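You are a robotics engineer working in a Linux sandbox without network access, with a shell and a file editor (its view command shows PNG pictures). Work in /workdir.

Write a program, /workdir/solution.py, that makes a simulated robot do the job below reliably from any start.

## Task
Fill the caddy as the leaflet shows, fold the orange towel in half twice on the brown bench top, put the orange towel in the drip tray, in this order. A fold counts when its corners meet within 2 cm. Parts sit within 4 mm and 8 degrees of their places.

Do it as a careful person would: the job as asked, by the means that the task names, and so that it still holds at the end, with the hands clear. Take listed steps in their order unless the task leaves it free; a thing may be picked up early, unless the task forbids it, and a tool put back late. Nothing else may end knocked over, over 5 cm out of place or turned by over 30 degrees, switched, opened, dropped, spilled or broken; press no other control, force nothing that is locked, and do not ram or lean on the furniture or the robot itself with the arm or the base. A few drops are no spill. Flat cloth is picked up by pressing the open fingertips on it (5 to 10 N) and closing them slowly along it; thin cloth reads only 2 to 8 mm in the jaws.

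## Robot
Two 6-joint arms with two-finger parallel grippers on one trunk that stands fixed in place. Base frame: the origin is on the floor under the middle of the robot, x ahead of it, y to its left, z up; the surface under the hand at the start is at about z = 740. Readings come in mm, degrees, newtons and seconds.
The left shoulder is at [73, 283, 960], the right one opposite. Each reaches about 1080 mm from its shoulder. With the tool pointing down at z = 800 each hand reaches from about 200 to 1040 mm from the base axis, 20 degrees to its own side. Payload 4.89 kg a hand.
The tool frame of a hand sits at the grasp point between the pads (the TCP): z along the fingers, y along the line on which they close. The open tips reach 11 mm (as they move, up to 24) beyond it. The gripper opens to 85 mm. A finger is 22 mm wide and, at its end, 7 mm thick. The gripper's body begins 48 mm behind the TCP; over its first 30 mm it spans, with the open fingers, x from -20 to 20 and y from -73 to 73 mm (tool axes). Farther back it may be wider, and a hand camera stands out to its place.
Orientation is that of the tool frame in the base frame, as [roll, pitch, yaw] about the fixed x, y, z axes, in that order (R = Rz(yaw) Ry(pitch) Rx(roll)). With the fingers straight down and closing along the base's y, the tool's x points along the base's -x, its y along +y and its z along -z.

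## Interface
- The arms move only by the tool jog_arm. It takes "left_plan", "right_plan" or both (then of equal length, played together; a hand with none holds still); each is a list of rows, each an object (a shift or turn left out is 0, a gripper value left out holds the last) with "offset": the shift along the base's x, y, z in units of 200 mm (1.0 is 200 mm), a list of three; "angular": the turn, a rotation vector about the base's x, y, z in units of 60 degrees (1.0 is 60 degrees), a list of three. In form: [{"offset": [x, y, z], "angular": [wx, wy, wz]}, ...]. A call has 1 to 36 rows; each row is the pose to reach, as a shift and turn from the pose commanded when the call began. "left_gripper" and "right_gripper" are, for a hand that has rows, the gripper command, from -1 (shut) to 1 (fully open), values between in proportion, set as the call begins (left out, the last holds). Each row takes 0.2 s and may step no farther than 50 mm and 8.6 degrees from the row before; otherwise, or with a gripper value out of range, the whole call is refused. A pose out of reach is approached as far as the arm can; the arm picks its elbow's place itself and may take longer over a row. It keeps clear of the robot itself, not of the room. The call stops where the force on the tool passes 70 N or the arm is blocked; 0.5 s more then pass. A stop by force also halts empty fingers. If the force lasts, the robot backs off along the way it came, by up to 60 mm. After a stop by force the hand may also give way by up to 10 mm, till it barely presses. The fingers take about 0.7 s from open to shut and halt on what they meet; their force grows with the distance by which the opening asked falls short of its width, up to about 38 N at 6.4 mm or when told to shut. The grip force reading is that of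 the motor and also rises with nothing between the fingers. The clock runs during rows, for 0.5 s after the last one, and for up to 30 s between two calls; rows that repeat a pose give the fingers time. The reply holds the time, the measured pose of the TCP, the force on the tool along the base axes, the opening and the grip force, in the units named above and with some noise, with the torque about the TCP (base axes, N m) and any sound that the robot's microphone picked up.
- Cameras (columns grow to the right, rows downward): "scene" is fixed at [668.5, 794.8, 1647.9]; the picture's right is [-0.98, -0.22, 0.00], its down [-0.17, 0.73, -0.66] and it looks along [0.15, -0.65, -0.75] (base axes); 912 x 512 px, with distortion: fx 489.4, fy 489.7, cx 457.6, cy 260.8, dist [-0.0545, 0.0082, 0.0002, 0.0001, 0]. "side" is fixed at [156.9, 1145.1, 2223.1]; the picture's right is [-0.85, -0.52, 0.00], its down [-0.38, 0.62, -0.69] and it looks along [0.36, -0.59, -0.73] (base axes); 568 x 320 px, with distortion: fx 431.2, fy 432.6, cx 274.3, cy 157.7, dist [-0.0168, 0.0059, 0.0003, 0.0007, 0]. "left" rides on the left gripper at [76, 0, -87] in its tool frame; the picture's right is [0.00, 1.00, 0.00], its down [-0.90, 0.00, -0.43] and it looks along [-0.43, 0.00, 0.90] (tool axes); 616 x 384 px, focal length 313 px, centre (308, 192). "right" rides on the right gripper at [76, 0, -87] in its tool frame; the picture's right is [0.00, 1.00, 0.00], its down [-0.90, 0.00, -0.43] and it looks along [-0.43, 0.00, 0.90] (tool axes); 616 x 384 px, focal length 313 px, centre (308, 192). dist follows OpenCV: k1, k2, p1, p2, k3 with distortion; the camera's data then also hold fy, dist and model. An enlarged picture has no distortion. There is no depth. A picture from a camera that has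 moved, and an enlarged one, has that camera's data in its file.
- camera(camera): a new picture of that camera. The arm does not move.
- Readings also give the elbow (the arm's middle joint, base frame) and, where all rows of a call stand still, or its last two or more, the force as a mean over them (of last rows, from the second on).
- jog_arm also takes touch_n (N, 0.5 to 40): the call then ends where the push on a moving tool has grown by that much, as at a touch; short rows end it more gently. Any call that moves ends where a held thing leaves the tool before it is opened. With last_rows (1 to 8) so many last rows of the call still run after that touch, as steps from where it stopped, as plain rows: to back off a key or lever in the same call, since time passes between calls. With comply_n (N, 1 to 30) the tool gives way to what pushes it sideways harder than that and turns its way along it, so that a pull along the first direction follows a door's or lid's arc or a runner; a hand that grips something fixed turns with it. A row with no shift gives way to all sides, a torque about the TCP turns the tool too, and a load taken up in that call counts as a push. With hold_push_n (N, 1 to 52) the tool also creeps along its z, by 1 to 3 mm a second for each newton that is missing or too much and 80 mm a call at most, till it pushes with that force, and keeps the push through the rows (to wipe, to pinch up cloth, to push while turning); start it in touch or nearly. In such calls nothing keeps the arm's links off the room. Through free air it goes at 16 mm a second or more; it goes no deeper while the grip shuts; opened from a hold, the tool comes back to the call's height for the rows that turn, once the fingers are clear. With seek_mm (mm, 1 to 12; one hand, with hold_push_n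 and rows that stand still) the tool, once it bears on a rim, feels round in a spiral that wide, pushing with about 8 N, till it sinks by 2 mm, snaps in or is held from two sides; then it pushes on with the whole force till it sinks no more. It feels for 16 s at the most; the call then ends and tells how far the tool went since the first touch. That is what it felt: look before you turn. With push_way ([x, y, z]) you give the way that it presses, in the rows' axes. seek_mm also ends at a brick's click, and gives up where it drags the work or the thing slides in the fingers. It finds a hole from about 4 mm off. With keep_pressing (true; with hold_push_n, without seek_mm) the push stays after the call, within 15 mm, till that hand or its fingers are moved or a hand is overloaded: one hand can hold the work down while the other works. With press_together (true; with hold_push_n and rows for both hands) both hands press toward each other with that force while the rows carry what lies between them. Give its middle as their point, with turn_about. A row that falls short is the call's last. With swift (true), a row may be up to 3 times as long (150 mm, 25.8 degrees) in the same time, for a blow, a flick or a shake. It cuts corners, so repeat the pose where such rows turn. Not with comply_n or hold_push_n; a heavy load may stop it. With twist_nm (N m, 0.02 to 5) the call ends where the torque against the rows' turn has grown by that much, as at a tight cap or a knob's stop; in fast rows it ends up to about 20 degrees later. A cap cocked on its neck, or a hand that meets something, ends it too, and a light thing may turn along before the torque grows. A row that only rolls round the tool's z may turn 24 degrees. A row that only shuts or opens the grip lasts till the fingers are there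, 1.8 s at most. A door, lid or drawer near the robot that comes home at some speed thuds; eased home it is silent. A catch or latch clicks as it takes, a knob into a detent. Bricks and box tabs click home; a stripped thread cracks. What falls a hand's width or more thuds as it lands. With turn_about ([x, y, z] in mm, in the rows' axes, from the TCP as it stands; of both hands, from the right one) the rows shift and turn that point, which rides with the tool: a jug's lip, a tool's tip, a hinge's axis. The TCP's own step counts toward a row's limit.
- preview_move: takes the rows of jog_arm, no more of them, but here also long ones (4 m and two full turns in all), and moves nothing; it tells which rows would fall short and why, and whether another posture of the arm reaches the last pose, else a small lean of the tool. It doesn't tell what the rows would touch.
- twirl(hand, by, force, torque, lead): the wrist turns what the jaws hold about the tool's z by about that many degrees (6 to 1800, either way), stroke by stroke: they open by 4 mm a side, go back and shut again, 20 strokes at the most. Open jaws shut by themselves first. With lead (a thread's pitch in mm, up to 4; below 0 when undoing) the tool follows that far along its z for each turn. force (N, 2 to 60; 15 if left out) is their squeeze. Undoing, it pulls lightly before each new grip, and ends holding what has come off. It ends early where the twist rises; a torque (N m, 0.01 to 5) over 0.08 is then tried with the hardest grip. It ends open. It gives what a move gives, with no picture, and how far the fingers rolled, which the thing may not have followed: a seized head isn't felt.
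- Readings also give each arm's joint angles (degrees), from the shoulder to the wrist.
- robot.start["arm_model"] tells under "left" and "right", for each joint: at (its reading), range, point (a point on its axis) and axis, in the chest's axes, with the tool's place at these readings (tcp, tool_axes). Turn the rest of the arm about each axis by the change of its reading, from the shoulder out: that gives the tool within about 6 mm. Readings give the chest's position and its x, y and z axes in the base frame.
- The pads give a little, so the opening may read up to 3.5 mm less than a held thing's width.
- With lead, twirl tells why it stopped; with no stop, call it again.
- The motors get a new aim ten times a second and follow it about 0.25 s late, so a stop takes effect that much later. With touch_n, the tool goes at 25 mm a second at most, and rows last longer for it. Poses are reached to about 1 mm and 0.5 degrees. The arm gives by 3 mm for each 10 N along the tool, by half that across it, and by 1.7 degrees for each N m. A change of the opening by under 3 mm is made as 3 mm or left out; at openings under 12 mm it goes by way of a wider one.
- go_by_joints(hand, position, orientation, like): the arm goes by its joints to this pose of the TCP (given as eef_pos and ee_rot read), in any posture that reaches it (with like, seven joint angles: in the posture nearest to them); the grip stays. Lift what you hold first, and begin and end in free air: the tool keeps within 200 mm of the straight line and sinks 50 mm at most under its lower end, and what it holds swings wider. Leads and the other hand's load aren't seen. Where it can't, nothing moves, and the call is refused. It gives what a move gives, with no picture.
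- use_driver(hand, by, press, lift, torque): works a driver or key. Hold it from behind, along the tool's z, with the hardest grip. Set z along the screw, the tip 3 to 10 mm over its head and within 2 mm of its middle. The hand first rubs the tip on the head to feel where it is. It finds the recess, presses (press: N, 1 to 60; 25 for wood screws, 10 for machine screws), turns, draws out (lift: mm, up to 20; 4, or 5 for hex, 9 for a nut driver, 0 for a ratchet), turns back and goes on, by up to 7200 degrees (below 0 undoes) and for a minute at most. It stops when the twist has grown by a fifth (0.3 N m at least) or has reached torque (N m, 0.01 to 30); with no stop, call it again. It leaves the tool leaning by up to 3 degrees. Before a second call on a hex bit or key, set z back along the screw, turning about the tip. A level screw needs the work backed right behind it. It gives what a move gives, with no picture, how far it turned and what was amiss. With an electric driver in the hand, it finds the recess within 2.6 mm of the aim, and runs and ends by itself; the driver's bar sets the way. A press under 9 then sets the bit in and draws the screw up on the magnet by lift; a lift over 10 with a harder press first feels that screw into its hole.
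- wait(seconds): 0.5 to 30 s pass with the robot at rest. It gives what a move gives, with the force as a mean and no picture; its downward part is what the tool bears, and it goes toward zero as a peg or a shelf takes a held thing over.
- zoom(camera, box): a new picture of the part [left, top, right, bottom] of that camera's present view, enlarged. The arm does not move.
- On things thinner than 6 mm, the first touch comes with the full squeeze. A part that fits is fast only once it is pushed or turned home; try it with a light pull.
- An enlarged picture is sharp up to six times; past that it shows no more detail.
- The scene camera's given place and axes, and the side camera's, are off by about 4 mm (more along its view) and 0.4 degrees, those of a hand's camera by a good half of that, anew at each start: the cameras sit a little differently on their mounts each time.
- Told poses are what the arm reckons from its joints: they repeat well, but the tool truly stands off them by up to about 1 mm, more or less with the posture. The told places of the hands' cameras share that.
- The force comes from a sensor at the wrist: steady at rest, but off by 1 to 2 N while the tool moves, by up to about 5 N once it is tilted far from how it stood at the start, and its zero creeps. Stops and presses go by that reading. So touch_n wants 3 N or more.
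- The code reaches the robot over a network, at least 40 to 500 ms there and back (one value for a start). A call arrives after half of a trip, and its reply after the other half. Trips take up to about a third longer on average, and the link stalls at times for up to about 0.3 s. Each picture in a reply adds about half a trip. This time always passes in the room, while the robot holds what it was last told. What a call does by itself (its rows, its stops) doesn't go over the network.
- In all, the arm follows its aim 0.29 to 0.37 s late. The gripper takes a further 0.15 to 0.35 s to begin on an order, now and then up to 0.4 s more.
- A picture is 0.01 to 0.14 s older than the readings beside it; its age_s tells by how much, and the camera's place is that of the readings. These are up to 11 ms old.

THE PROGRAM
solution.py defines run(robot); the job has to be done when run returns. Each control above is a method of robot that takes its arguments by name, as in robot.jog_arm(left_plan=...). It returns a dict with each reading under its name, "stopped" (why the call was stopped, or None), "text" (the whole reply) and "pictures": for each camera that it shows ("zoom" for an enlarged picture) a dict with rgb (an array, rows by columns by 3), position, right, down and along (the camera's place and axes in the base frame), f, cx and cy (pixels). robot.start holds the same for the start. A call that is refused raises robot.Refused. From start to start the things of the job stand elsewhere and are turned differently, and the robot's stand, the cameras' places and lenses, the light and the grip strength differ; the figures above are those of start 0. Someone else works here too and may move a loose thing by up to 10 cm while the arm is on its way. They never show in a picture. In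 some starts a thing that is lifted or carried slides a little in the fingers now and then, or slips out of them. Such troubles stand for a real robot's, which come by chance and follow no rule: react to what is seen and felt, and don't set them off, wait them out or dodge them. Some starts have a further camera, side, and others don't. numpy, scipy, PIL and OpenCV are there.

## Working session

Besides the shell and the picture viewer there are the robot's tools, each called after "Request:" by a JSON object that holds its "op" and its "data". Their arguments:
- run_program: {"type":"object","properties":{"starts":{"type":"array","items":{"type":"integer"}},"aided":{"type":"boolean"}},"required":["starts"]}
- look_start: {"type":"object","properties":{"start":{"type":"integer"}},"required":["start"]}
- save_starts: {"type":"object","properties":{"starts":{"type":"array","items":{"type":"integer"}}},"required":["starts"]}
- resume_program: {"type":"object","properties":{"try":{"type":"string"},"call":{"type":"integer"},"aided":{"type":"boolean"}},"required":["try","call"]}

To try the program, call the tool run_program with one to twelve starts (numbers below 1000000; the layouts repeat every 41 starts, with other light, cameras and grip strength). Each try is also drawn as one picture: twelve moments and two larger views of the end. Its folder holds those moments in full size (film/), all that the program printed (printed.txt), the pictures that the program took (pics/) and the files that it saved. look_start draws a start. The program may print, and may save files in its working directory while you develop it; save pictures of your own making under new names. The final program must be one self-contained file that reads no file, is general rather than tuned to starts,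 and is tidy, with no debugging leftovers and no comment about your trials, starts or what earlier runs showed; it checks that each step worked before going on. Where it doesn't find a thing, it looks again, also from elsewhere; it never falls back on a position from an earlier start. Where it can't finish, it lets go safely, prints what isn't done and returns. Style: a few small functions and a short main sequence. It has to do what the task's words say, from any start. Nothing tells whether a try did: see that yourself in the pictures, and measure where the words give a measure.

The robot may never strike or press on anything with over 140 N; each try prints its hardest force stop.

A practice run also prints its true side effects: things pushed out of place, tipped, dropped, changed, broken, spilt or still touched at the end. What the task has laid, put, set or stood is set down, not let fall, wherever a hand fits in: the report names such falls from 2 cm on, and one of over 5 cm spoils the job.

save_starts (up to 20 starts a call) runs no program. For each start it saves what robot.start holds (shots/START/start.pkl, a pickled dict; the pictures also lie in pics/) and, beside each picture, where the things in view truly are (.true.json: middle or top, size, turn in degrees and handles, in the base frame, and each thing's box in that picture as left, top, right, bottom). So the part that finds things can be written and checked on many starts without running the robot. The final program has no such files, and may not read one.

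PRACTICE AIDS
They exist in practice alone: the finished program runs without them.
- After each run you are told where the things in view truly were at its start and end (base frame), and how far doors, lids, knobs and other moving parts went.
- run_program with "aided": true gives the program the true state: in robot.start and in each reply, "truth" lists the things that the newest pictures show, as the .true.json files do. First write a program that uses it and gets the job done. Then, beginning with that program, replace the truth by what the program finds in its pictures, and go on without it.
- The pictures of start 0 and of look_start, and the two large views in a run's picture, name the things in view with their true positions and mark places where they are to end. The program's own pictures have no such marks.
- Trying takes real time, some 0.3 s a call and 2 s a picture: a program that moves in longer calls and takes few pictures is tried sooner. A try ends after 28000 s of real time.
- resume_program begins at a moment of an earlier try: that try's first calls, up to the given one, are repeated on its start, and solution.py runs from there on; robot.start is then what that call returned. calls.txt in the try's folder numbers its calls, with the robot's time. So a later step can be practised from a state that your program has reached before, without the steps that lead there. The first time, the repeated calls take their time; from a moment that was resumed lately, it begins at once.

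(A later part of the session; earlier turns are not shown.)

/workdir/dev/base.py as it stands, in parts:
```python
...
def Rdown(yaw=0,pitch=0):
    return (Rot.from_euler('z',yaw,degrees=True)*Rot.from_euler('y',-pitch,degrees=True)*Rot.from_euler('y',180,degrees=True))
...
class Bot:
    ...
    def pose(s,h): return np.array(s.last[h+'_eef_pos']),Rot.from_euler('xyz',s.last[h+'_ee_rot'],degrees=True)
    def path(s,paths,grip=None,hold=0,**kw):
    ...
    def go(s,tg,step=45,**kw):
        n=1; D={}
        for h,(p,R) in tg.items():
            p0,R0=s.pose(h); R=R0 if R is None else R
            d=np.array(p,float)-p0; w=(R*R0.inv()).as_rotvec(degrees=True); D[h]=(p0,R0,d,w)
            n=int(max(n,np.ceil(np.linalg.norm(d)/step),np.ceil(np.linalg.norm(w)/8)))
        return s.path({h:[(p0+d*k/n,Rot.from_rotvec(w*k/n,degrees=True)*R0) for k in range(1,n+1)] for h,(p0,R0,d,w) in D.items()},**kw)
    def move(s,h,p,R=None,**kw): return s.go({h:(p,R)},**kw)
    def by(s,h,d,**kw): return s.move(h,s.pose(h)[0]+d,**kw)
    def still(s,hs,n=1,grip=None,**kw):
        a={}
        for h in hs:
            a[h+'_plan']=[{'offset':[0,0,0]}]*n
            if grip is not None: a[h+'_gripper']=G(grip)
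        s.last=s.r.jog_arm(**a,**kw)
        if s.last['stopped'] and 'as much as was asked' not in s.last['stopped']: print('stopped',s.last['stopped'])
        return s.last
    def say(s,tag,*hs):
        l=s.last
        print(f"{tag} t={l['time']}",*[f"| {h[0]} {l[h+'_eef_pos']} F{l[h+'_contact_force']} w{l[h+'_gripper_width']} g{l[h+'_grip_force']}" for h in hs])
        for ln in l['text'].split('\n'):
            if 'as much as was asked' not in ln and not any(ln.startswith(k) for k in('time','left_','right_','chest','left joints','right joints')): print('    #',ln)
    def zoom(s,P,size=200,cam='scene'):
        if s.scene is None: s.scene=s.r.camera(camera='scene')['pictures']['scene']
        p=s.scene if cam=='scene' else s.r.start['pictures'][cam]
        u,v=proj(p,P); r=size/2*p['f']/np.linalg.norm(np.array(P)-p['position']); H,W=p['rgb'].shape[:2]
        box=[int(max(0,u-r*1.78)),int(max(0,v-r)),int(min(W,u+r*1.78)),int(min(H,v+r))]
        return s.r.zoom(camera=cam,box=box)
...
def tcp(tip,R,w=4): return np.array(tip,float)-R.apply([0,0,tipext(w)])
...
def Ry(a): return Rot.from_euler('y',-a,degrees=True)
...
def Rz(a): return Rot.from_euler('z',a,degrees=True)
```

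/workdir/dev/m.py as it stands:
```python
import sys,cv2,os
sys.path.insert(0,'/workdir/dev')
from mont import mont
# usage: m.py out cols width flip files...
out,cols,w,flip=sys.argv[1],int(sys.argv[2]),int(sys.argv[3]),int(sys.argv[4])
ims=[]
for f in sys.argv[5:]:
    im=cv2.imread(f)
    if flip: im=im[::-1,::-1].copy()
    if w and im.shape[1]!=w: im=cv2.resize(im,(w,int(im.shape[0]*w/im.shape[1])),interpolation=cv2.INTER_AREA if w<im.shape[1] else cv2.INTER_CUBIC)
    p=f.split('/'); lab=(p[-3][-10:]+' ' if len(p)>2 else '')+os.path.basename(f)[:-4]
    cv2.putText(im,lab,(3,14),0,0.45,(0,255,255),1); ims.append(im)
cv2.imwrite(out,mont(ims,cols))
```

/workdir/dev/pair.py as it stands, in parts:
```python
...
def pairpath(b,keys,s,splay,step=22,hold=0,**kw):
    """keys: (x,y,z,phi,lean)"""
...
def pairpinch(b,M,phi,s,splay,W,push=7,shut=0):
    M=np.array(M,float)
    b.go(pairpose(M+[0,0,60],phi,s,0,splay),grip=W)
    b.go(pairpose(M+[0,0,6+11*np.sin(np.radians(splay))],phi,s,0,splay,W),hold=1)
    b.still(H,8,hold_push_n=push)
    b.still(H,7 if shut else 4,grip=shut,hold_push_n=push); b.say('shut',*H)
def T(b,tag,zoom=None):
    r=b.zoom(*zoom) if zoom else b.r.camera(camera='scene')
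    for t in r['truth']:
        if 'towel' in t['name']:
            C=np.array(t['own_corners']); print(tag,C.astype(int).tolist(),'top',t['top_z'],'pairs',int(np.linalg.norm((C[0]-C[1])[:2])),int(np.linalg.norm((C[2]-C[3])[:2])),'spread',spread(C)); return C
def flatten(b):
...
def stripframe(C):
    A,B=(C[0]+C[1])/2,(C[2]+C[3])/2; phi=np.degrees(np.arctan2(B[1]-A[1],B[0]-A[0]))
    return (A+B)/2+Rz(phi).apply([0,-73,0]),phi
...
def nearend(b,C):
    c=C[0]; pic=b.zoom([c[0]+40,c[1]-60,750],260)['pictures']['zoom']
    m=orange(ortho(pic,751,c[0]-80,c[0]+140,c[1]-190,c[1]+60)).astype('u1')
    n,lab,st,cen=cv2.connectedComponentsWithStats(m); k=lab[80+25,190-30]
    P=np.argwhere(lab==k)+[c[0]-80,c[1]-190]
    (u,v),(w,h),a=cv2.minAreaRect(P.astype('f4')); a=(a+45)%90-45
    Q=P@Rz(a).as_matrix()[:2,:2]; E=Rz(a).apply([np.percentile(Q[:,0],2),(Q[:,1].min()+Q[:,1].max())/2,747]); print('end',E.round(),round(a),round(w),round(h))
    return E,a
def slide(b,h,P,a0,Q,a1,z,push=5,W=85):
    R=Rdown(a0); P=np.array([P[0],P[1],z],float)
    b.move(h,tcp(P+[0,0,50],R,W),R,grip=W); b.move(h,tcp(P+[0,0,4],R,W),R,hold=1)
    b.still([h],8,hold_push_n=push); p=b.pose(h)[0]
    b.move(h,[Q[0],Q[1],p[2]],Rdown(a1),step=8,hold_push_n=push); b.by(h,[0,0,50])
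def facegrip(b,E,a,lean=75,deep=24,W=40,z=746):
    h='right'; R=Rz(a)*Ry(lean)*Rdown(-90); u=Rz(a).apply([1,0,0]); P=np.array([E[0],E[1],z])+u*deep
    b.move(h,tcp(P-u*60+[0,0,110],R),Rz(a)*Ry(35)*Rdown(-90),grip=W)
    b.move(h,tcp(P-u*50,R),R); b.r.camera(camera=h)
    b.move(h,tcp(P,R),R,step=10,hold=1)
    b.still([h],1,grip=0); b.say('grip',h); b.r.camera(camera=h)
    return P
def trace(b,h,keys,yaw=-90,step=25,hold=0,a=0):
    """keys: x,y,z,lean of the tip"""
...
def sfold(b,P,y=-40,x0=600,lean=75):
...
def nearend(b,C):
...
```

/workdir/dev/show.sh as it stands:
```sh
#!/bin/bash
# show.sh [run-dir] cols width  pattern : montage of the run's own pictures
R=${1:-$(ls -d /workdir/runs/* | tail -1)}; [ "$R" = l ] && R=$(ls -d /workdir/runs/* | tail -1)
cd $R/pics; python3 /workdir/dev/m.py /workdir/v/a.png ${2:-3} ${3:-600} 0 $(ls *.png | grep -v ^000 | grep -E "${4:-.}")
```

Request:
{"op": "resume_program", "data": {"try": "025_start12", "call": 22, "aided": true}}

```text
start 12: the program ran to its end; ended at 95 s after 30 calls; force stops 0; side effects: none; picture: runs/027_start12/film.png
truly, at the start (base frame, mm): mains filter middle [935.0, 248.0, 767.0], turned -50.0 degrees; grease tub middle [850.0, 507.0, 759.0], turned -89.0 degrees; blanking cap middle [845.0, 281.0, 750.0], turned -83.0 degrees; door catch middle [937.0, 321.0, 754.0], turned -82.0 degrees; sealed bearing middle [843.0, 349.0, 747.0], turned -67.0 degrees; thermostat middle [1050.0, 487.0, 755.0], turned -91.0 degrees; tape reel middle [989.0, 395.0, 748.0], turned -101.0 degrees; motor brush middle [840.0, 449.0, 754.0], turned -99.0 degrees; orange towel middle [805.0, -15.0, 744.0], its own corners [[671.0, -225.0, 743.0], [944.0, -225.0, 743.0], [953.0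, 192.0, 743.0], [657.0, 194.0, 744.0]], 99% lying open; brown bench top top [960.0, 0.0, 740.0], turned -90.0 degrees; drip top [898.0, -391.0, 744.0], turned -77.0 degrees; spares caddy middle [710.0, 370.0, 748.0], turned -90.0 degrees; drip tray middle [898.0, -391.0, 752.0], turned -77.0 degrees
truly, at the end (base frame, mm): mains filter middle [935.0, 248.0, 767.0], turned -50.0 degrees; grease tub middle [850.0, 507.0, 759.0], turned -89.0 degrees; blanking cap middle [845.0, 281.0, 750.0], turned -83.0 degrees; door catch middle [937.0, 321.0, 754.0], turned -82.0 degrees; sealed bearing middle [843.0, 349.0, 747.0], turned -67.0 degrees; thermostat middle [1050.0, 487.0, 755.0], turned -91.0 degrees; tape reel middle [989.0, 395.0, 748.0], turned -101.0 degrees; motor brush middle [840.0, 449.0, 754.0], turned -99.0 degrees; orange towel middle [652.0, -62.0, 756.0], its own corners [[534.0, -42.0, 711.0], [717.0, 3.0, 748.0], [558.0, -67.0, 674.0], [576.0, 53.0, 743.0]], 28% lying open; brown bench top top [960.0, 0.0, 740.0], turned -90.0 degrees; drip top [898.0, -391.0, 744.0], turned -77.0 degrees; spares caddy middle [710.0, 370.0, 748.0], turned -90.0 degrees
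t [[575, -28, 748], [577, -28, 743], [958, 99, 744], [955, 101, 750]] top 771.0 pairs 2 3 spread 403.5
end [613. -79. 747.] 27 74 150
sq [[556, 7, 728], [560, 6, 722], [943, 82, 744], [940, 83, 750]] top 763.0 pairs 4 3 spread 394.2
end [582. -38. 747.] 0 163 125
grip t=70.3 | r [561.0, -37.3, 750.7] F[-15.0, -1.5, 2.7] w10.9 g21.0
gripped [[573, 5, 734], [582, 1, 723], [943, 82, 744], [940, 83, 750]] top 759.0 pairs 9 3 spread 377.9
hang [[539, 3, 1160], [519, -3, 954], [526, -56, 698], [491, 39, 782]] top 1173.0 pairs 20 101 spread 101.2
laid [[858, 3, 934], [751, 1, 763], [545, -72, 689], [592, 59, 743]] top 948.0 pairs 107 139 spread 321.9
over [[606, 3, 795], [737, 9, 748], [547, -73, 687], [592, 59, 743]] top 811.0 pairs 131 139 spread 206.9
down [[583, -11, 761], [720, 5, 748], [554, -66, 678], [578, 52, 743]] top 794.0 pairs 137 120 spread 180.5
fold2 [[534, -42, 711], [717, 3, 748], [558, -67, 674], [576, 53, 743]] top 798.0 pairs 188 121 spread 188.5
```

```bash
cd /workdir && bash dev/show.sh l 3 600 'zoom|right'
```

```text
(no output)
```

View /workdir/v/a.png

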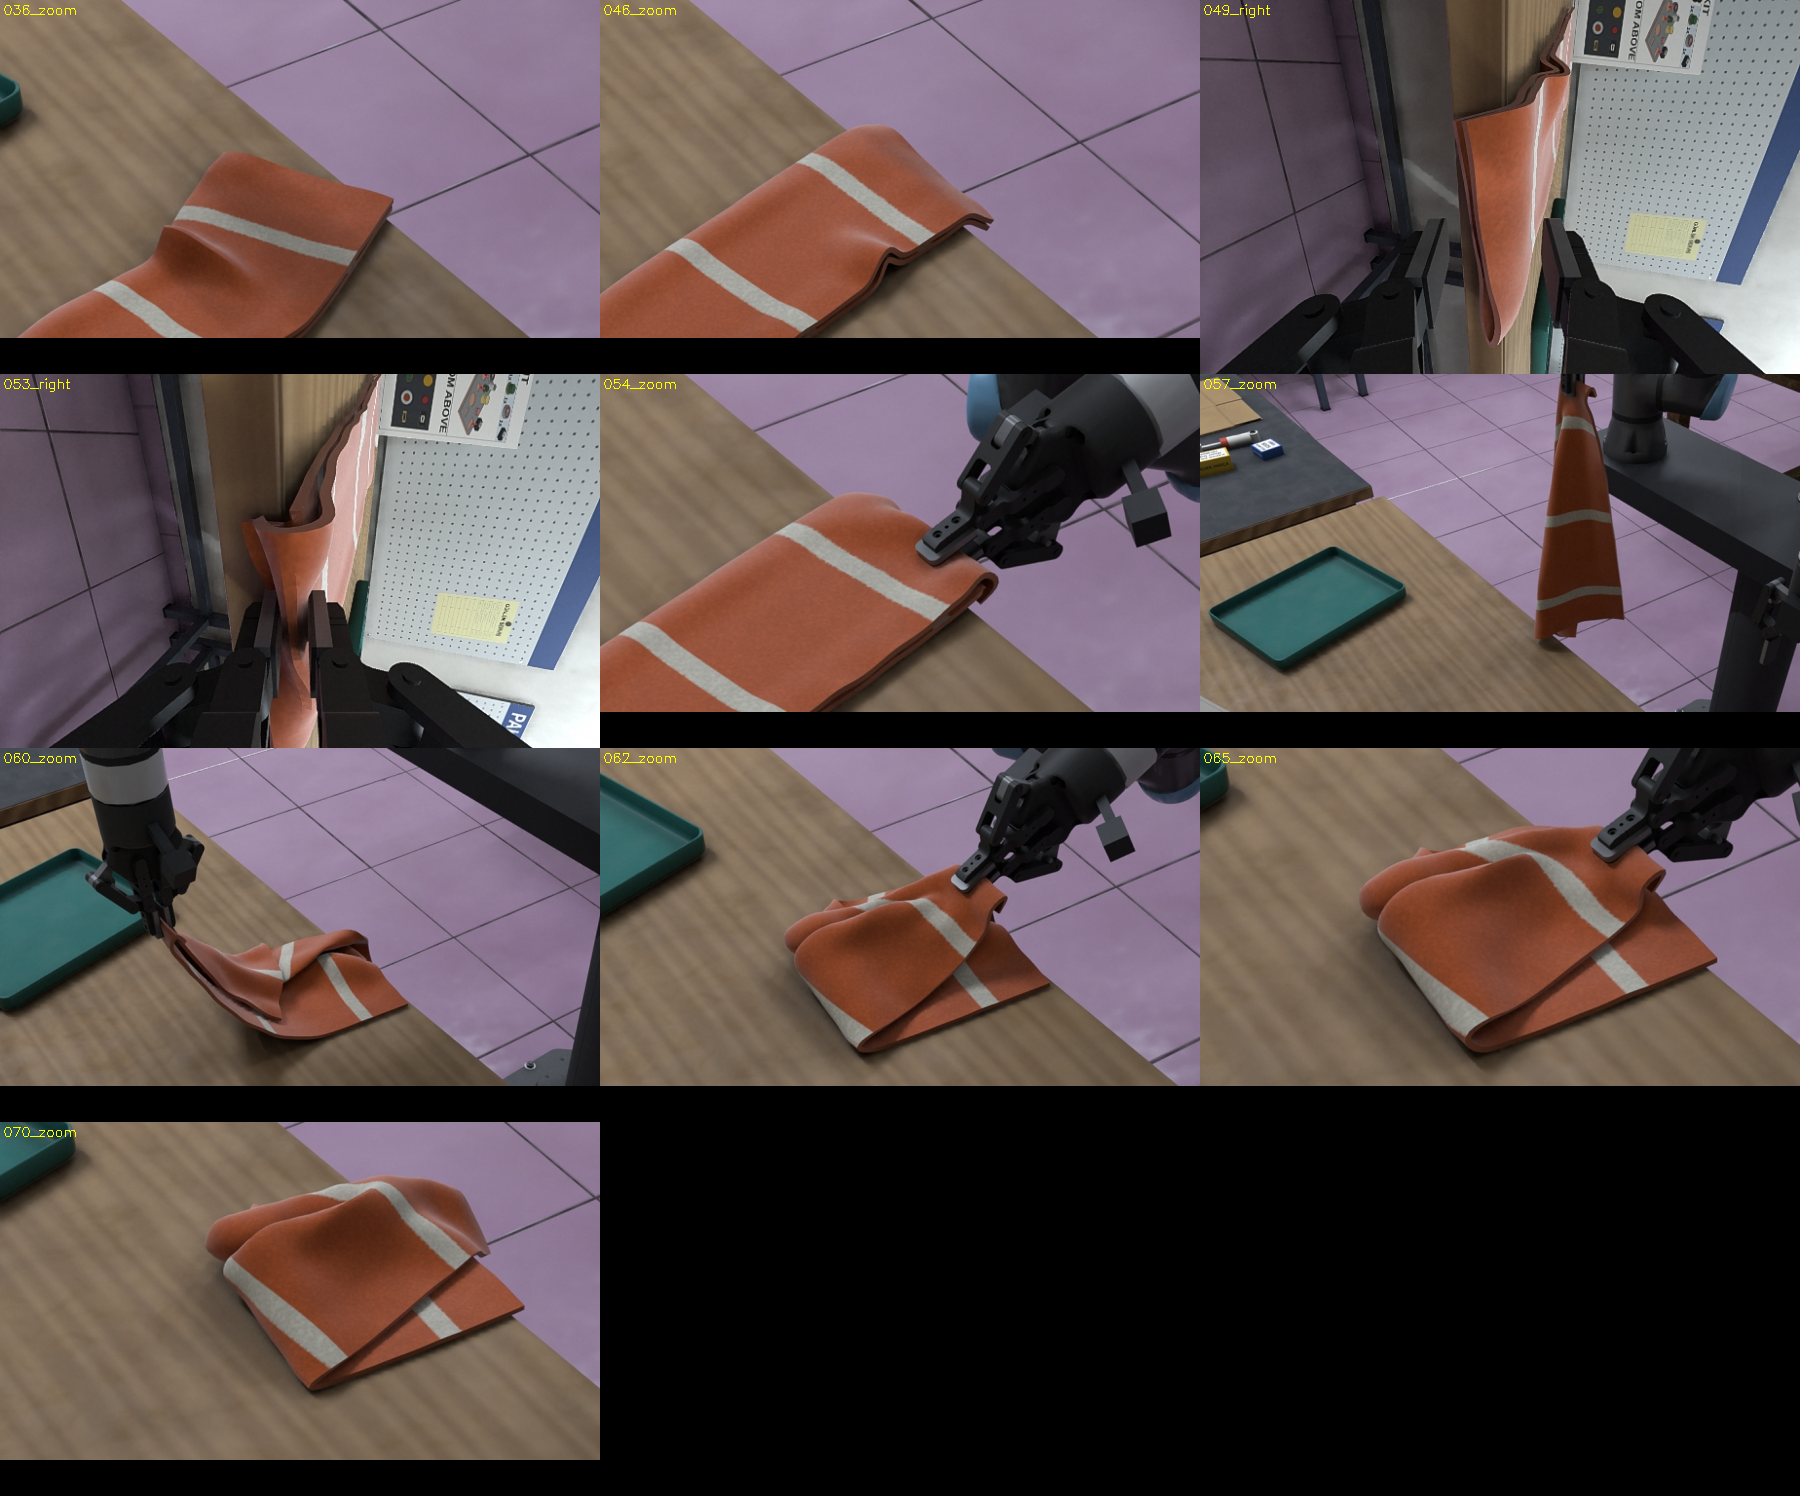

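```bash
cd /workdir && cat dev/base.py dev/pair.py > solution.py; cat >> solution.py <<'EOF'
def run(robot):
    b=Bot(robot)
    b.move('right',[750,-250,950],Rdown(-45)); C=T(b,'t'); E,a=nearend(b,C); E=C[0]+Rz(a).apply([0,-73,0])
    slide(b,'right',E+Rz(a).apply([75,0,0]),a,[570+75,-50],0,752)
    b.move('right',[600,-250,950],Rdown(-45)); C=T(b,'sq',([600,-40,760],220))
    P=facegrip(b,[568,C[0][1]-68],0,lean=82,deep=22,W=66); T(b,'gripped',([600,-40,760],220))
    sfold(b,P,lean=82)
EOF
```

```text
(no output)
```

Request:
{"op": "resume_program", "data": {"try": "025_start12", "call": 22, "aided": true}}

```text
start 12: the program ran to its end; ended at 96 s after 29 calls; force stops 0; side effects: none; picture: runs/028_start12/film.png
truly, at the start (base frame, mm): mains filter middle [935.0, 248.0, 767.0], turned -50.0 degrees; grease tub middle [850.0, 507.0, 759.0], turned -89.0 degrees; blanking cap middle [845.0, 281.0, 750.0], turned -83.0 degrees; door catch middle [937.0, 321.0, 754.0], turned -82.0 degrees; sealed bearing middle [843.0, 349.0, 747.0], turned -67.0 degrees; thermostat middle [1050.0, 487.0, 755.0], turned -91.0 degrees; tape reel middle [989.0, 395.0, 748.0], turned -101.0 degrees; motor brush middle [840.0, 449.0, 754.0], turned -99.0 degrees; orange towel middle [805.0, -15.0, 744.0], its own corners [[671.0, -225.0, 743.0], [944.0, -225.0, 743.0], [953.0, 192.0, 743.0], [657.0, 194.0, 744.0]], 99% lying open; brown bench top top [960.0, 0.0, 740.0], turned -90.0 degrees; drip top [898.0, -391.0, 744.0], turned -77.0 degrees; spares caddy middle [710.0, 370.0, 748.0], turned -90.0 degrees; drip tray middle [898.0, -391.0, 752.0], turned -77.0 degrees
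truly, at the end (base frame, mm): mains filter middle [935.0, 248.0, 767.0], turned -50.0 degrees; grease tub middle [850.0, 507.0, 759.0], turned -89.0 degrees; blanking cap middle [845.0, 281.0, 750.0], turned -83.0 degrees; door catch middle [937.0, 321.0, 754.0], turned -82.0 degrees; sealed bearing middle [843.0, 349.0, 747.0], turned -67.0 degrees; thermostat middle [1050.0, 487.0, 755.0], turned -91.0 degrees; tape reel middle [989.0, 395.0, 748.0], turned -101.0 degrees; motor brush middle [840.0, 449.0, 754.0], turned -99.0 degrees; orange towel middle [677.0, -28.0, 753.0], its own corners [[591.0, 52.0, 758.0], [595.0, 42.0, 755.0], [572.0, 40.0, 748.0], [577.0, 49.0, 743.0]], 27% lying open; brown bench top top [960.0, 0.0, 740.0], turned -90.0 degrees; drip top [898.0, -391.0, 744.0], turned -77.0 degrees; spares caddy middle [710.0, 370.0, 748.0], turned -90.0 degrees
t [[575, -28, 748], [577, -28, 743], [958, 99, 744], [955, 101, 750]] top 771.0 pairs 2 3 spread 403.5
end [613. -79. 747.] 27 74 150
sq [[568, 20, 747], [570, 19, 741], [958, 91, 744], [955, 93, 750]] top 765.0 pairs 2 3 spread 396.4
grip t=70.0 | r [561.6, -48.2, 746.8] F[-10.3, -2.7, -0.8] w5.1 g21.0
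gripped [[565, 19, 747], [568, 18, 739], [958, 91, 744], [955, 93, 750]] top 760.0 pairs 3 3 spread 399.5
hang [[530, 26, 1167], [521, 23, 1163], [537, 40, 748], [548, 41, 751]] top 1168.0 pairs 9 11 spread 32.4
laid [[866, 29, 937], [856, 29, 935], [572, 40, 748], [577, 49, 743]] top 939.0 pairs 10 10 spread 294.2
over [[602, 18, 778], [601, 15, 768], [572, 40, 748], [577, 49, 743]] top 807.0 pairs 3 10 spread 41.6
down [[590, 52, 758], [595, 42, 755], [572, 40, 748], [577, 49, 743]] top 776.0 pairs 11 10 spread 23.1
fold2 [[591, 52, 758], [595, 42, 755], [572, 40, 748], [577, 49, 743]] top 776.0 pairs 10 10 spread 23.1
```

```bash
cd /workdir && bash dev/show.sh l 4 450 'zoom|right'
```

```text
(no output)
```

View /workdir/v/a.png

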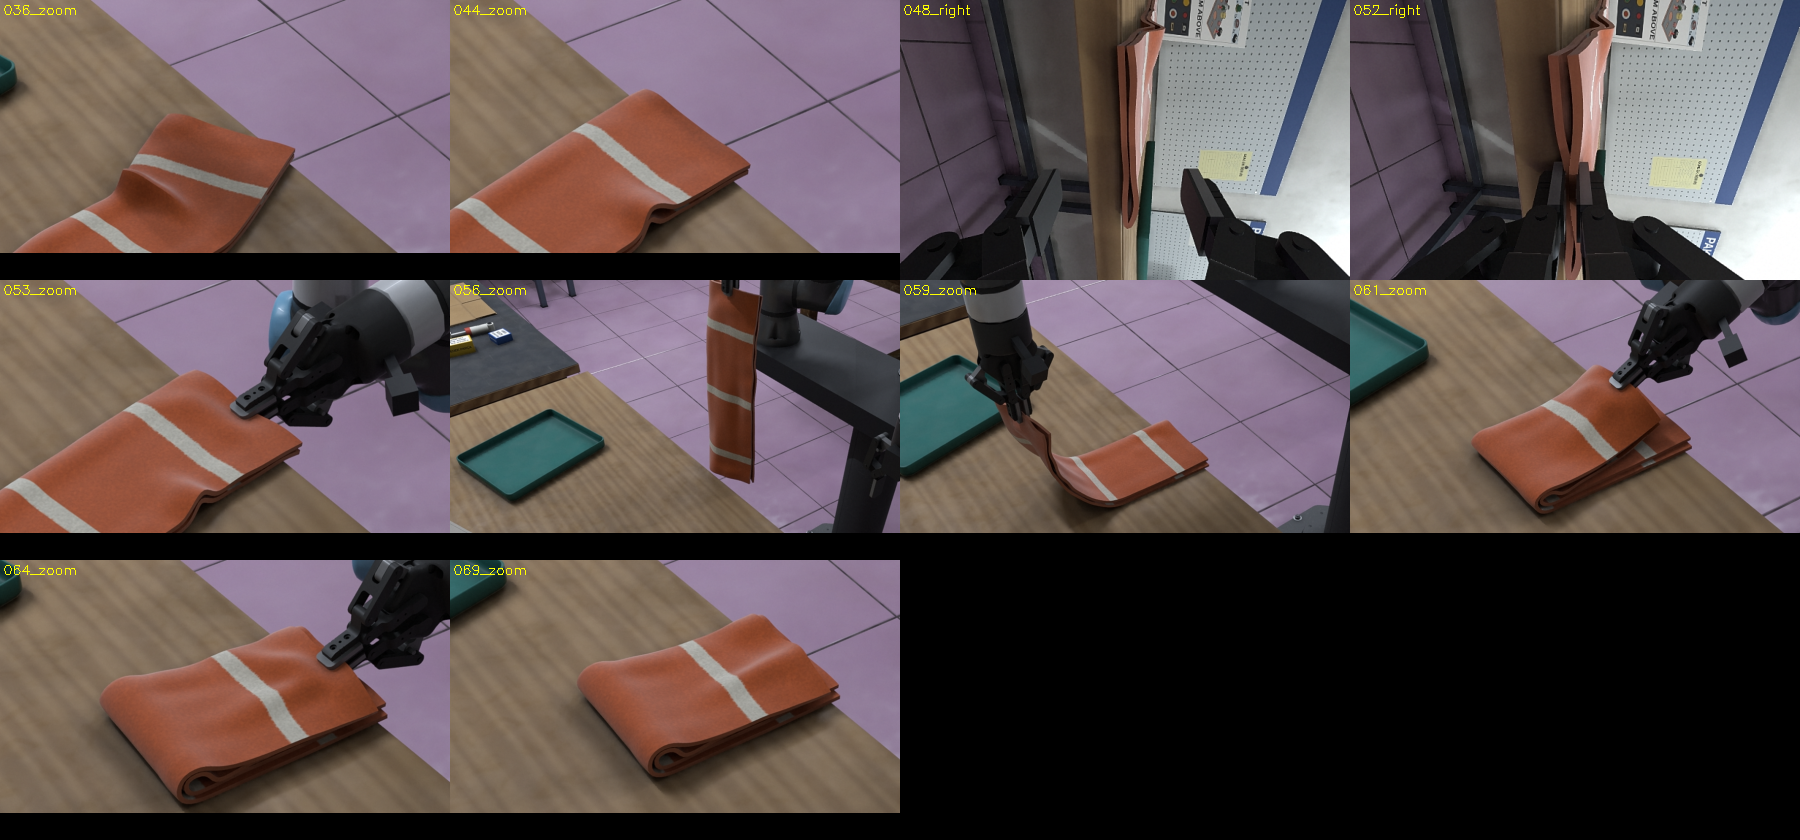

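```bash
cd /workdir && cat >> dev/pair.py <<'EOF'
def fold1(b,C,xe=770,ye=-10,phi1=0,pre=4):
    A,B=(C[0]+C[1])/2,(C[2]+C[3])/2; M=(A+B)/2-[pre,0,0]; s=np.linalg.norm(B-A)/2-16; phi=np.degrees(np.arctan2(A[0]-B[0],B[1]-A[1]))
    pairpinch(b,M,phi,s,0,42)
    u=Rz(phi1).apply([1,0,0]); E=np.array([xe,ye,740.]); k=lambda d,z,l:[*(E-u*d+[0,0,z]),phi1,l]
    pairpath(b,[[*M,phi,0],[M[0],M[1],890,phi,0],k(250,150,30),k(250,105,30)],s,0,hold=2)
    pairpath(b,[k(250,105,30),k(110,85,30),k(0,12,35)],s,0)
    b.still(H,3,grip=20)
    b.go({h:(b.pose(h)[0]+u*25+[0,0,60],None) for h in H},step=15)
    return T(b,'fold1')
def turn1(b,C,to=(780,-40),push=5,over=15):
    h='right'; M,phi=stripframe(C); R=Rdown(phi-90)
    b.go({'left':([600,450,1000],Rdown()),'right':([700,-50,900],R)},grip=85)
    b.move(h,tcp(M+[0,0,12],R,85),R,hold=1)
    b.still([h],8,hold_push_n=push)
    p=b.pose(h)[0]
    key=lambda f:(np.array([np.interp(f,[0,.5,1],[p[0],to[0]+25,to[0]+25]),p[1]+(to[1]-p[1])*f,p[2]]),Rdown(phi-90-(phi+over)*f))
    b.path({h:[key(f) for f in np.linspace(0,1,25)[1:]]},hold_push_n=push)
    b.by(h,[0,0,60])
    return T(b,'turned',([760,-25,750],330))
def sfold(b,P,y=-90,xt=895,lean=82,adv=0):
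    h='right'; Z=lambda tag,z=850,s=420:T(b,tag,([680,y,z],s))
    trace(b,h,[[*P,lean],[P[0],P[1],800,55],[560,y,950,20],[540,y,1150,0]],hold=4); C=T(b,'hang'); depth=C[:2,2].mean()-1150+3
    trace(b,h,[[540,y,1150,0],[540,y,1080,0],[600,y,1070,0],[740,y,1020,0],[xt,y,925,5]],hold=2); C=Z('laid')
    xf=C[2:,0].mean()+depth; yy=C[3,1]-73
    trace(b,h,[[xt,y,925,5],[xf+160-adv,yy,915,15],[xf+68-adv,yy,860,45],[xf+12-adv/2,yy,800,68]],hold=1); T(b,'over')
    trace(b,h,[[xf+12-adv/2,yy,800,68],[xf,yy,768,75]],hold=1); T(b,'down')
    b.still([h],3,grip=18); b.by(h,[-50,0,8],step=10)
    b.move(h,[560,-200,900],Rdown(-45,20),grip=85)
    return T(b,'fold2',([700,y,750],240))
def carry(b,C,lean=45,glean=82):
    h='right'
    E=np.array([C[:,0].mean(),C[:,1].mean()-72,0])
    slide(b,h,E+[75,0,0],0,[570+75,E[1]],0,764); b.move(h,[560,-200,900],Rdown(-45,20)); C=T(b,'slid',([700,-90,750],240))
    P=facegrip(b,[567,C[:,1].mean()-72],0,lean=glean,deep=22,W=75,z=752); T(b,'gripped')
    trace(b,h,[[*P,glean],[P[0]+10,P[1],800,60],[680,P[1],900,35],[740,P[1],975,25]],hold=2); r=b.zoom([740,-90,850],330); T(b,'hang')
    t=[t for t in b.r.camera(camera='scene')['truth'] if t['name']=='drip tray'][0]; a=t['yaw']+90; c=np.array(t['centre']); c[2]=744; u=Rz(a).apply([1,0,0])
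    k=lambda d,z,l:[*(c+u*d+[0,0,z]),l]
    R=Rz(a)*Ry(30)*Rdown(-90); b.move(h,tcp(k(110,235,0)[:3],R),R,step=25,hold=3)
    trace(b,h,[k(110,235,30),k(110,185,30),k(50,160,30),k(-10,110,35)],a=a); T(b,'half',([*c[:2],800],330))
    trace(b,h,[k(-10,110,35),k(-45,60,40),k(-62,24,lean)],a=a,step=15,hold=1); T(b,'down',([*c[:2],770],330)); b.say('down',h)
    b.still([h],3,grip=32); b.by(h,-u*35+[0,0,25],step=8); b.by(h,[0,0,100])
    b.move(h,[600,-300,950],Rdown(-45),grip=85)
    return T(b,'tray',([*c[:2],750],300))
EOF
cat dev/base.py dev/pair.py > solution.py; cat >> solution.py <<'EOF'
def run(robot):
    b=Bot(robot)
    C=flatten(b); C=fold1(b,C); C=turn1(b,C)
    b.move('right',[750,-250,950],Rdown(-45)); E,a=nearend(b,C); E=C[1]+Rz(a).apply([0,-75,0])
    slide(b,'right',E+Rz(a).apply([75,0,0]),a,[570+75,-90],0,752)
    b.move('right',[600,-250,950],Rdown(-45)); C=T(b,'sq',([600,-40,760],220))
    P=facegrip(b,[567,C[1][1]-76],0,lean=82,deep=22,W=66)
    C=sfold(b,P)
    carry(b,C)
EOF
```

```text
(no output)
```

Request:
{"op": "run_program", "data": {"starts": [12], "aided": true}}

```text
start 12: the program ran to its end; ended at 138 s after 77 calls; force stops 0; side effects: none; picture: runs/029_start12/film.png
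truly, at the start (base frame, mm): mains filter middle [935.0, 248.0, 767.0], turned -50.0 degrees; grease tub middle [850.0, 507.0, 759.0], turned -89.0 degrees; blanking cap middle [845.0, 281.0, 750.0], turned -83.0 degrees; door catch middle [937.0, 321.0, 754.0], turned -82.0 degrees; sealed bearing middle [843.0, 349.0, 747.0], turned -67.0 degrees; thermostat middle [1050.0, 487.0, 755.0], turned -91.0 degrees; tape reel middle [989.0, 395.0, 748.0], turned -101.0 degrees; motor brush middle [840.0, 449.0, 754.0], turned -99.0 degrees; orange towel middle [805.0, -15.0, 744.0], its own corners [[671.0, -225.0, 743.0], [944.0, -225.0, 743.0], [953.0, 192.0, 743.0], [657.0, 194.0, 744.0]], 99% lying open; brown bench top top [960.0, 0.0, 740.0], turned -90.0 degrees; drip top [898.0, -391.0, 744.0], turned -77.0 degrees; spares caddy middle [710.0, 370.0, 748.0], turned -90.0 degrees; drip tray middle [898.0, -391.0, 752.0], turned -77.0 degrees
truly, at the end (base frame, mm): mains filter middle [935.0, 248.0, 767.0], turned -50.0 degrees; grease tub middle [850.0, 507.0, 759.0], turned -89.0 degrees; blanking cap middle [845.0, 281.0, 750.0], turned -83.0 degrees; door catch middle [937.0, 321.0, 754.0], turned -82.0 degrees; sealed bearing middle [843.0, 349.0, 747.0], turned -67.0 degrees; thermostat middle [1050.0, 487.0, 755.0], turned -91.0 degrees; tape reel middle [989.0, 395.0, 748.0], turned -101.0 degrees; motor brush middle [840.0, 449.0, 754.0], turned -99.0 degrees; orange towel middle [910.0, -382.0, 755.0], its own corners [[810.0, -333.0, 764.0], [796.0, -339.0, 758.0], [792.0, -345.0, 752.0], [794.0, -343.0, 747.0]], 27% lying open; brown bench top top [960.0, 0.0, 740.0], turned -90.0 degrees; drip top [898.0, -391.0, 744.0], turned -77.0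 degrees; spares caddy middle [710.0, 370.0, 748.0], turned -90.0 degrees; drip tray middle [898.0, -391.0, 752.0], turned -77.0 degrees
start [[671, -225, 743], [944, -225, 743], [953, 192, 743], [657, 194, 744]] top 769.0 pairs 273 296 spread 507.9
flat [[638, -224, 743], [936, -226, 743], [942, 192, 743], [644, 194, 744]] top 746.0 pairs 298 298 spread 515.2
shut t=22.4 | l [789.6, 176.3, 768.3] F[1.4, -1.2, 7.2] w5.1 g12.7 | r [783.5, -209.0, 768.3] F[0.1, 0.0, 6.2] w6.1 g4.7
fold1 [[638, -216, 748], [640, -218, 743], [639, 198, 744], [641, 200, 750]] top 761.0 pairs 2 2 spread 418.0
turned [[599, 11, 748], [598, 9, 743], [996, 49, 744], [997, 48, 750]] top 763.0 pairs 2 1 spread 400.9
end [619. -45. 747.] 10 141 158
sq [[572, -12, 748], [571, -15, 742], [970, 37, 744], [970, 36, 750]] top 761.0 pairs 3 1 spread 402.4
grip t=71.9 | r [561.8, -90.3, 747.5] F[-5.5, -2.6, 2.0] w5.1 g20.7
hang [[540, -13, 1156], [513, -22, 1161], [537, -18, 748], [552, -18, 742]] top 1166.0 pairs 28 15 spread 39.2
laid [[895, -13, 928], [876, -17, 935], [596, -14, 749], [595, -12, 743]] top 939.0 pairs 19 2 spread 300.0
over [[606, -18, 776], [595, -23, 769], [596, -14, 749], [595, -12, 743]] top 815.0 pairs 12 2 spread 12.5
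down [[602, -10, 760], [593, -14, 754], [596, -14, 749], [595, -12, 743]] top 781.0 pairs 9 2 spread 9.8
fold2 [[603, -9, 760], [594, -13, 754], [596, -14, 749], [595, -12, 743]] top 773.0 pairs 9 2 spread 9.8
slid [[577, -9, 760], [568, -13, 753], [569, -14, 746], [569, -13, 740]] top 773.0 pairs 9 1 spread 9.8
grip t=116.0 | r [564.9, -84.4, 755.1] F[2.5, -1.6, 2.3] w9.9 g20.4
gripped [[577, -9, 760], [568, -14, 752], [570, -16, 747], [569, -14, 740]] top 772.0 pairs 10 2 spread 10.3
hang [[728, -12, 986], [716, -15, 991], [704, -27, 983], [689, -36, 971]] top 997.0 pairs 12 17 spread 45.8
half [[855, -329, 858], [843, -337, 860], [839, -350, 851], [833, -350, 842]] top 877.0 pairs 14 6 spread 30.4
down [[812, -334, 773], [799, -341, 772], [795, -348, 765], [795, -347, 755]] top 791.0 pairs 14 1 spread 22.0
down t=130.7 | r [820.8, -408.4, 784.5] F[1.6, -0.2, 2.5] w9.9 g20.3
tray [[810, -333, 764], [796, -339, 758], [792, -345, 752], [794, -343, 747]] top 774.0 pairs 15 2 spread 21.6
```

```bash
cd /workdir && bash dev/show.sh l 4 450 'zoom|right'
```

```text
(no output)
```

View /workdir/v/a.png

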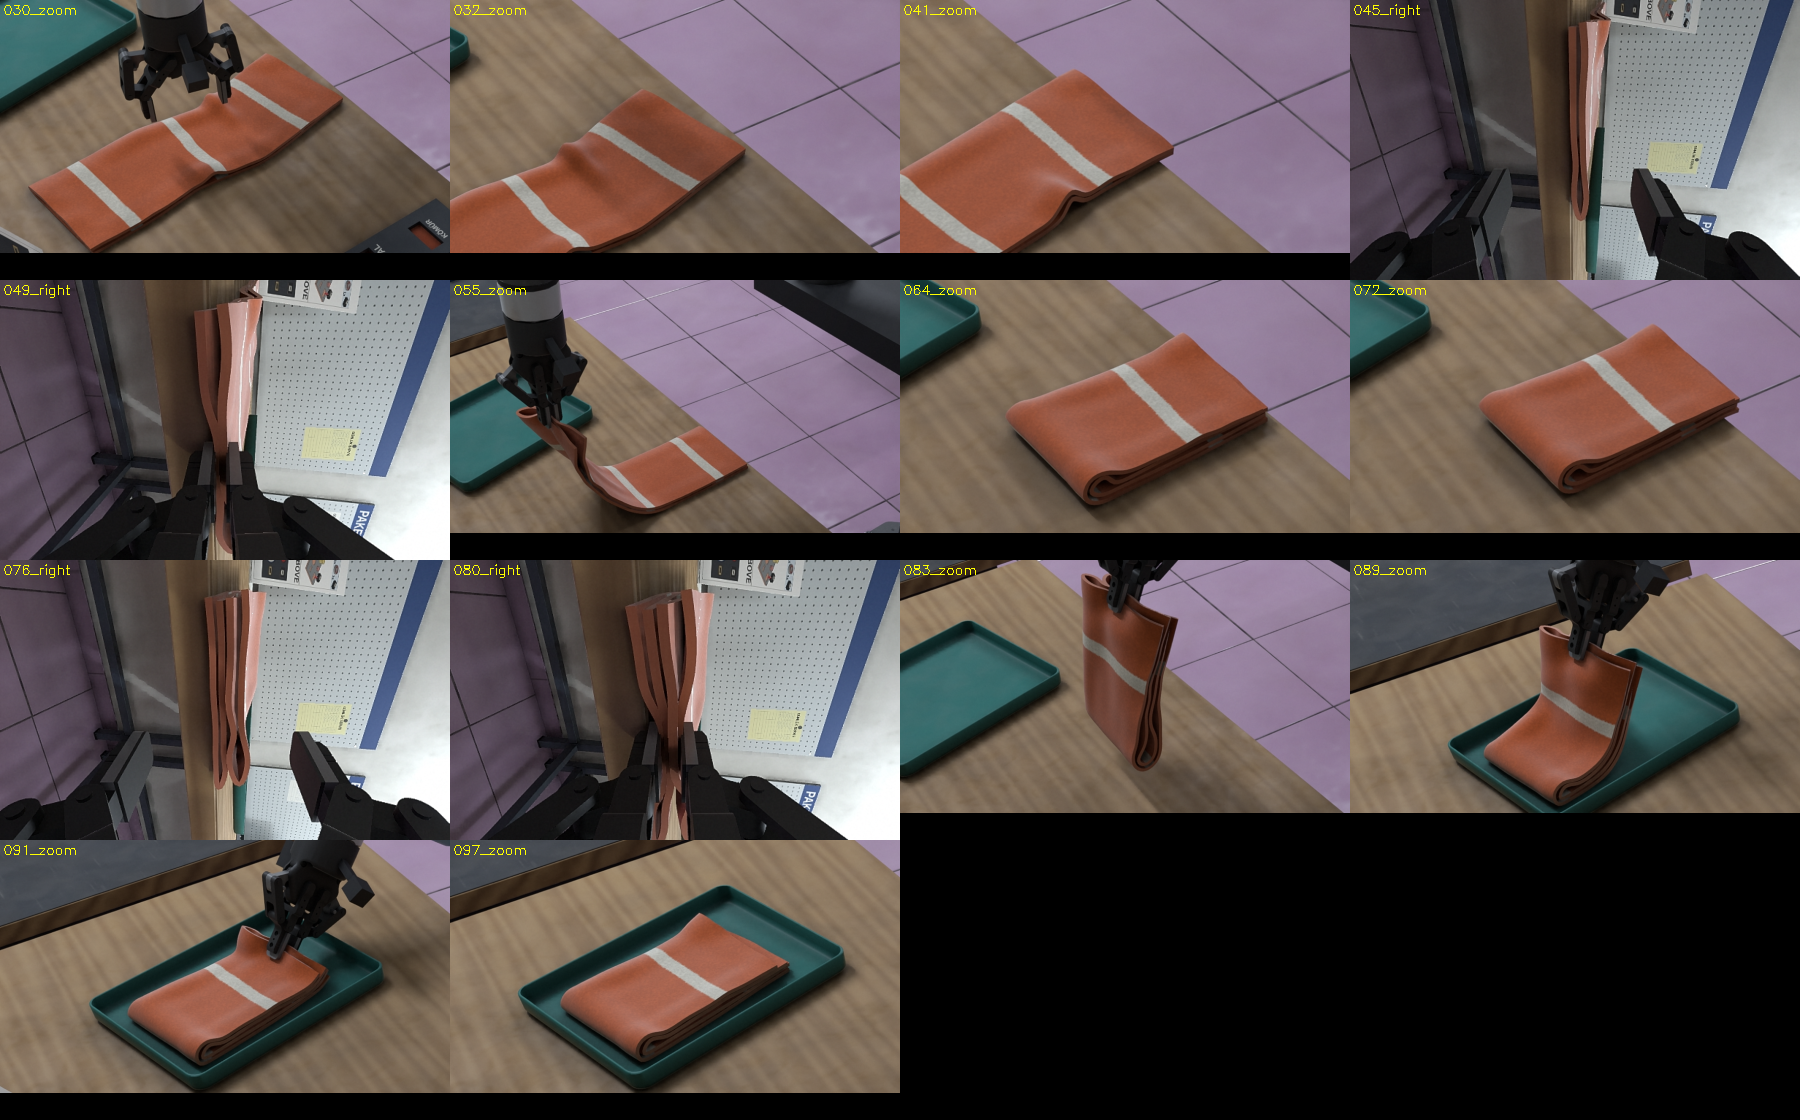

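```bash
cd /workdir && cat -n runs/029_start12/calls.txt | sed -n '20,78p' | awk '{printf "%s:%s:%s ", $2,$3,substr($5,1,3)}'; cat >> dev/pair.py <<'EOF'

def relc(C,a): 
    Q=(C-C[3])@Rz(a).as_matrix(); return np.round(Q[:3,:2]).astype(int).tolist()
def carry2(b,C,side=72,lean=45,glean=82,deep=22):
    h='right'
    P=facegrip(b,[567,C[:,1].mean()-side],0,lean=glean,deep=deep,W=75,z=752); C=T(b,'gripped'); print(relc(C,0))
    trace(b,h,[[*P,glean],[P[0]+10,P[1],800,60],[680,P[1],900,35],[740,P[1],975,25]],hold=2); r=b.zoom([740,-90,850],330); T(b,'hang')
    t=[t for t in b.r.camera(camera='scene')['truth'] if t['name']=='drip tray'][0]; a=t['yaw']+90; c=np.array(t['centre']); c[2]=744; u=Rz(a).apply([1,0,0])
    k=lambda d,z,l:[*(c+u*d+[0,0,z]),l]
    R=Rz(a)*Ry(30)*Rdown(-90); b.move(h,tcp(k(110,235,0)[:3],R),R,step=25,hold=3)
    trace(b,h,[k(110,235,30),k(110,185,30),k(50,160,30),k(-10,110,35),k(-45,60,40),k(-62,24,lean)],a=a,hold=1); print(relc(T(b,'down',([*c[:2],770],330)),a))
    b.still([h],3,grip=32); b.by(h,-u*35+[0,0,25],step=8); b.by(h,[0,0,100])
    print(relc(T(b,'tray',([*c[:2],750],300)),a))
EOF
cat dev/base.py dev/pair.py > solution.py; cat >> solution.py <<'EOF'
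def run(robot):
    b=Bot(robot)
    carry2(b,T(b,'s'),side=45)
EOF
```

```text
20:48.3:jog 21:49.5:jog 22:49.6:zoo 23:52.0:jog 24:52.0:zoo 25:54.2:jog 26:55.6:jog 27:58.0:jog 28:60.1:jog 29:61.2:jog 30:63.4:jog 31:63.5:zoo 32:65.9:jog 33:67.9:jog 34:67.9:cam 35:69.9:jog 36:71.9:jog 37:72.2:cam 38:78.4:jog 39:78.5:cam 40:83.7:jog 41:83.8:zoo 42:88.6:jog 43:88.7:cam 44:90.0:jog 45:90.2:cam 46:91.9:jog 47:93.9:jog 48:97.0:jog 49:97.1:zoo 50:99.3:jog 51:100.6:jog 52:103.0:jog 53:104.5:jog 54:105.7:jog 55:107.8:jog 56:107.9:zoo 57:110.2:jog 58:112.1:jog 59:112.2:cam 60:114.2:jog 61:116.0:jog 62:116.1:cam 63:116.2:cam 64:120.4:jog 65:120.5:zoo 66:120.7:cam 67:120.8:cam 68:125.4:jog 69:128.0:jog 70:128.1:zoo 71:130.7:jog 72:130.7:zoo 73:132.6:jog 74:134.5:jog 75:135.8:jog 76:138.0:jog 77:138.1:zoo 
```

Request:
{"op": "resume_program", "data": {"try": "029_start12", "call": 56, "aided": true}}

```text
start 12: the program crashed; ended at 121 s after 13 calls; force stops 0; side effects: wj towel is still touched; picture: runs/030_start12/film.png
truly, at the start (base frame, mm): mains filter middle [935.0, 248.0, 767.0], turned -50.0 degrees; grease tub middle [850.0, 507.0, 759.0], turned -89.0 degrees; blanking cap middle [845.0, 281.0, 750.0], turned -83.0 degrees; door catch middle [937.0, 321.0, 754.0], turned -82.0 degrees; sealed bearing middle [843.0, 349.0, 747.0], turned -67.0 degrees; thermostat middle [1050.0, 487.0, 755.0], turned -91.0 degrees; tape reel middle [989.0, 395.0, 748.0], turned -101.0 degrees; motor brush middle [840.0, 449.0, 754.0], turned -99.0 degrees; orange towel middle [805.0, -15.0, 744.0], its own corners [[671.0, -225.0, 743.0], [944.0, -225.0, 743.0], [953.0, 192.0, 743.0], [657.0, 194.0, 744.0]], 99% lying open; brown bench top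 top [960.0, 0.0, 740.0], turned -90.0 degrees; drip top [898.0, -391.0, 744.0], turned -77.0 degrees; spares caddy middle [710.0, 370.0, 748.0], turned -90.0 degrees; drip tray middle [898.0, -391.0, 752.0], turned -77.0 degrees
truly, at the end (base frame, mm): mains filter middle [935.0, 248.0, 767.0], turned -50.0 degrees; grease tub middle [850.0, 507.0, 759.0], turned -89.0 degrees; blanking cap middle [845.0, 281.0, 750.0], turned -83.0 degrees; door catch middle [937.0, 321.0, 754.0], turned -82.0 degrees; sealed bearing middle [843.0, 349.0, 747.0], turned -67.0 degrees; thermostat middle [1050.0, 487.0, 755.0], turned -91.0 degrees; tape reel middle [989.0, 395.0, 748.0], turned -101.0 degrees; motor brush middle [840.0, 449.0, 754.0], turned -99.0 degrees; orange towel middle [743.0, -73.0, 892.0], its own corners [[750.0, -11.0, 992.0], [741.0, -13.0, 996.0], [732.0, -14.0, 991.0], [724.0, -13.0, 987.0]], 7% lying open; brown bench top top [960.0, 0.0, 740.0], turned -90.0 degrees; drip top [898.0, -391.0, 744.0], turned -77.0 degrees; spares caddy middle [710.0, 370.0, 748.0], turned -90.0 degrees
s [[577, -9, 760], [568, -13, 753], [569, -14, 746], [569, -13, 740]] top 773.0 pairs 9 1 spread 9.8
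grip t=116.3 | r [565.2, -57.8, 755.8] F[2.3, -1.5, 2.7] w9.9 g20.4
gripped [[580, -12, 770], [572, -14, 764], [572, -15, 755], [570, -14, 745]] top 770.0 pairs 8 2 spread 10.2
[[10, 2], [2, 0], [2, -1]]
hang [[750, -11, 992], [741, -13, 996], [732, -14, 991], [724, -13, 987]] top 996.0 pairs 9 8 spread 26.1
Traceback (most recent call last):
  File "solution.py", line 379, in run
    carry2(b,T(b,'s'),side=45)
    ~~~~~~^^^^^^^^^^^^^^^^^^^^
  File "solution.py", line 371, in carry2
    t=[t for t in b.r.camera(camera='scene')['truth'] if t['name']=='drip tray'][0]; a=t['yaw']+90; c=np.array(t['centre']); c[2]=744; u=Rz(a).apply([1,0,0])
      ~~~~~~~~~~~~~~~~~~~~~~~~~~~~~~~~~~~~~~~~~~~~~~~~~~~~~~~~~~~~~~~~~~~~~~~~~~^^^
IndexError: list index out of range
```

```bash
cd /workdir && bash dev/show.sh l 3 600 'zoom'
```

```text
(no output)
```

View /workdir/v/a.png

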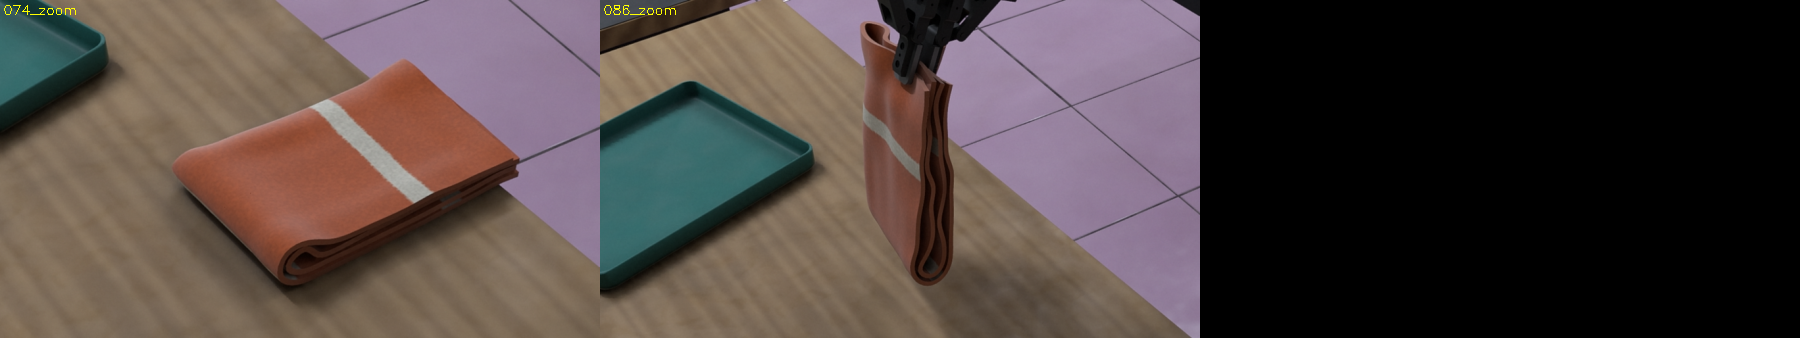

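```bash
cd /workdir && sed -i "s/    t=\[t for t in b.r.camera(camera='scene')\['truth'\] if t\['name'\]=='drip tray'\]\[0\]; a=t/    t=dict(yaw=-77,centre=[898.,-391,752]); a=t/" dev/pair.py && cat dev/base.py dev/pair.py > solution.py; cat >> solution.py <<'EOF'
def run(robot):
    b=Bot(robot)
    carry2(b,T(b,'s'),side=45)
EOF
```

```text
(no output)
```

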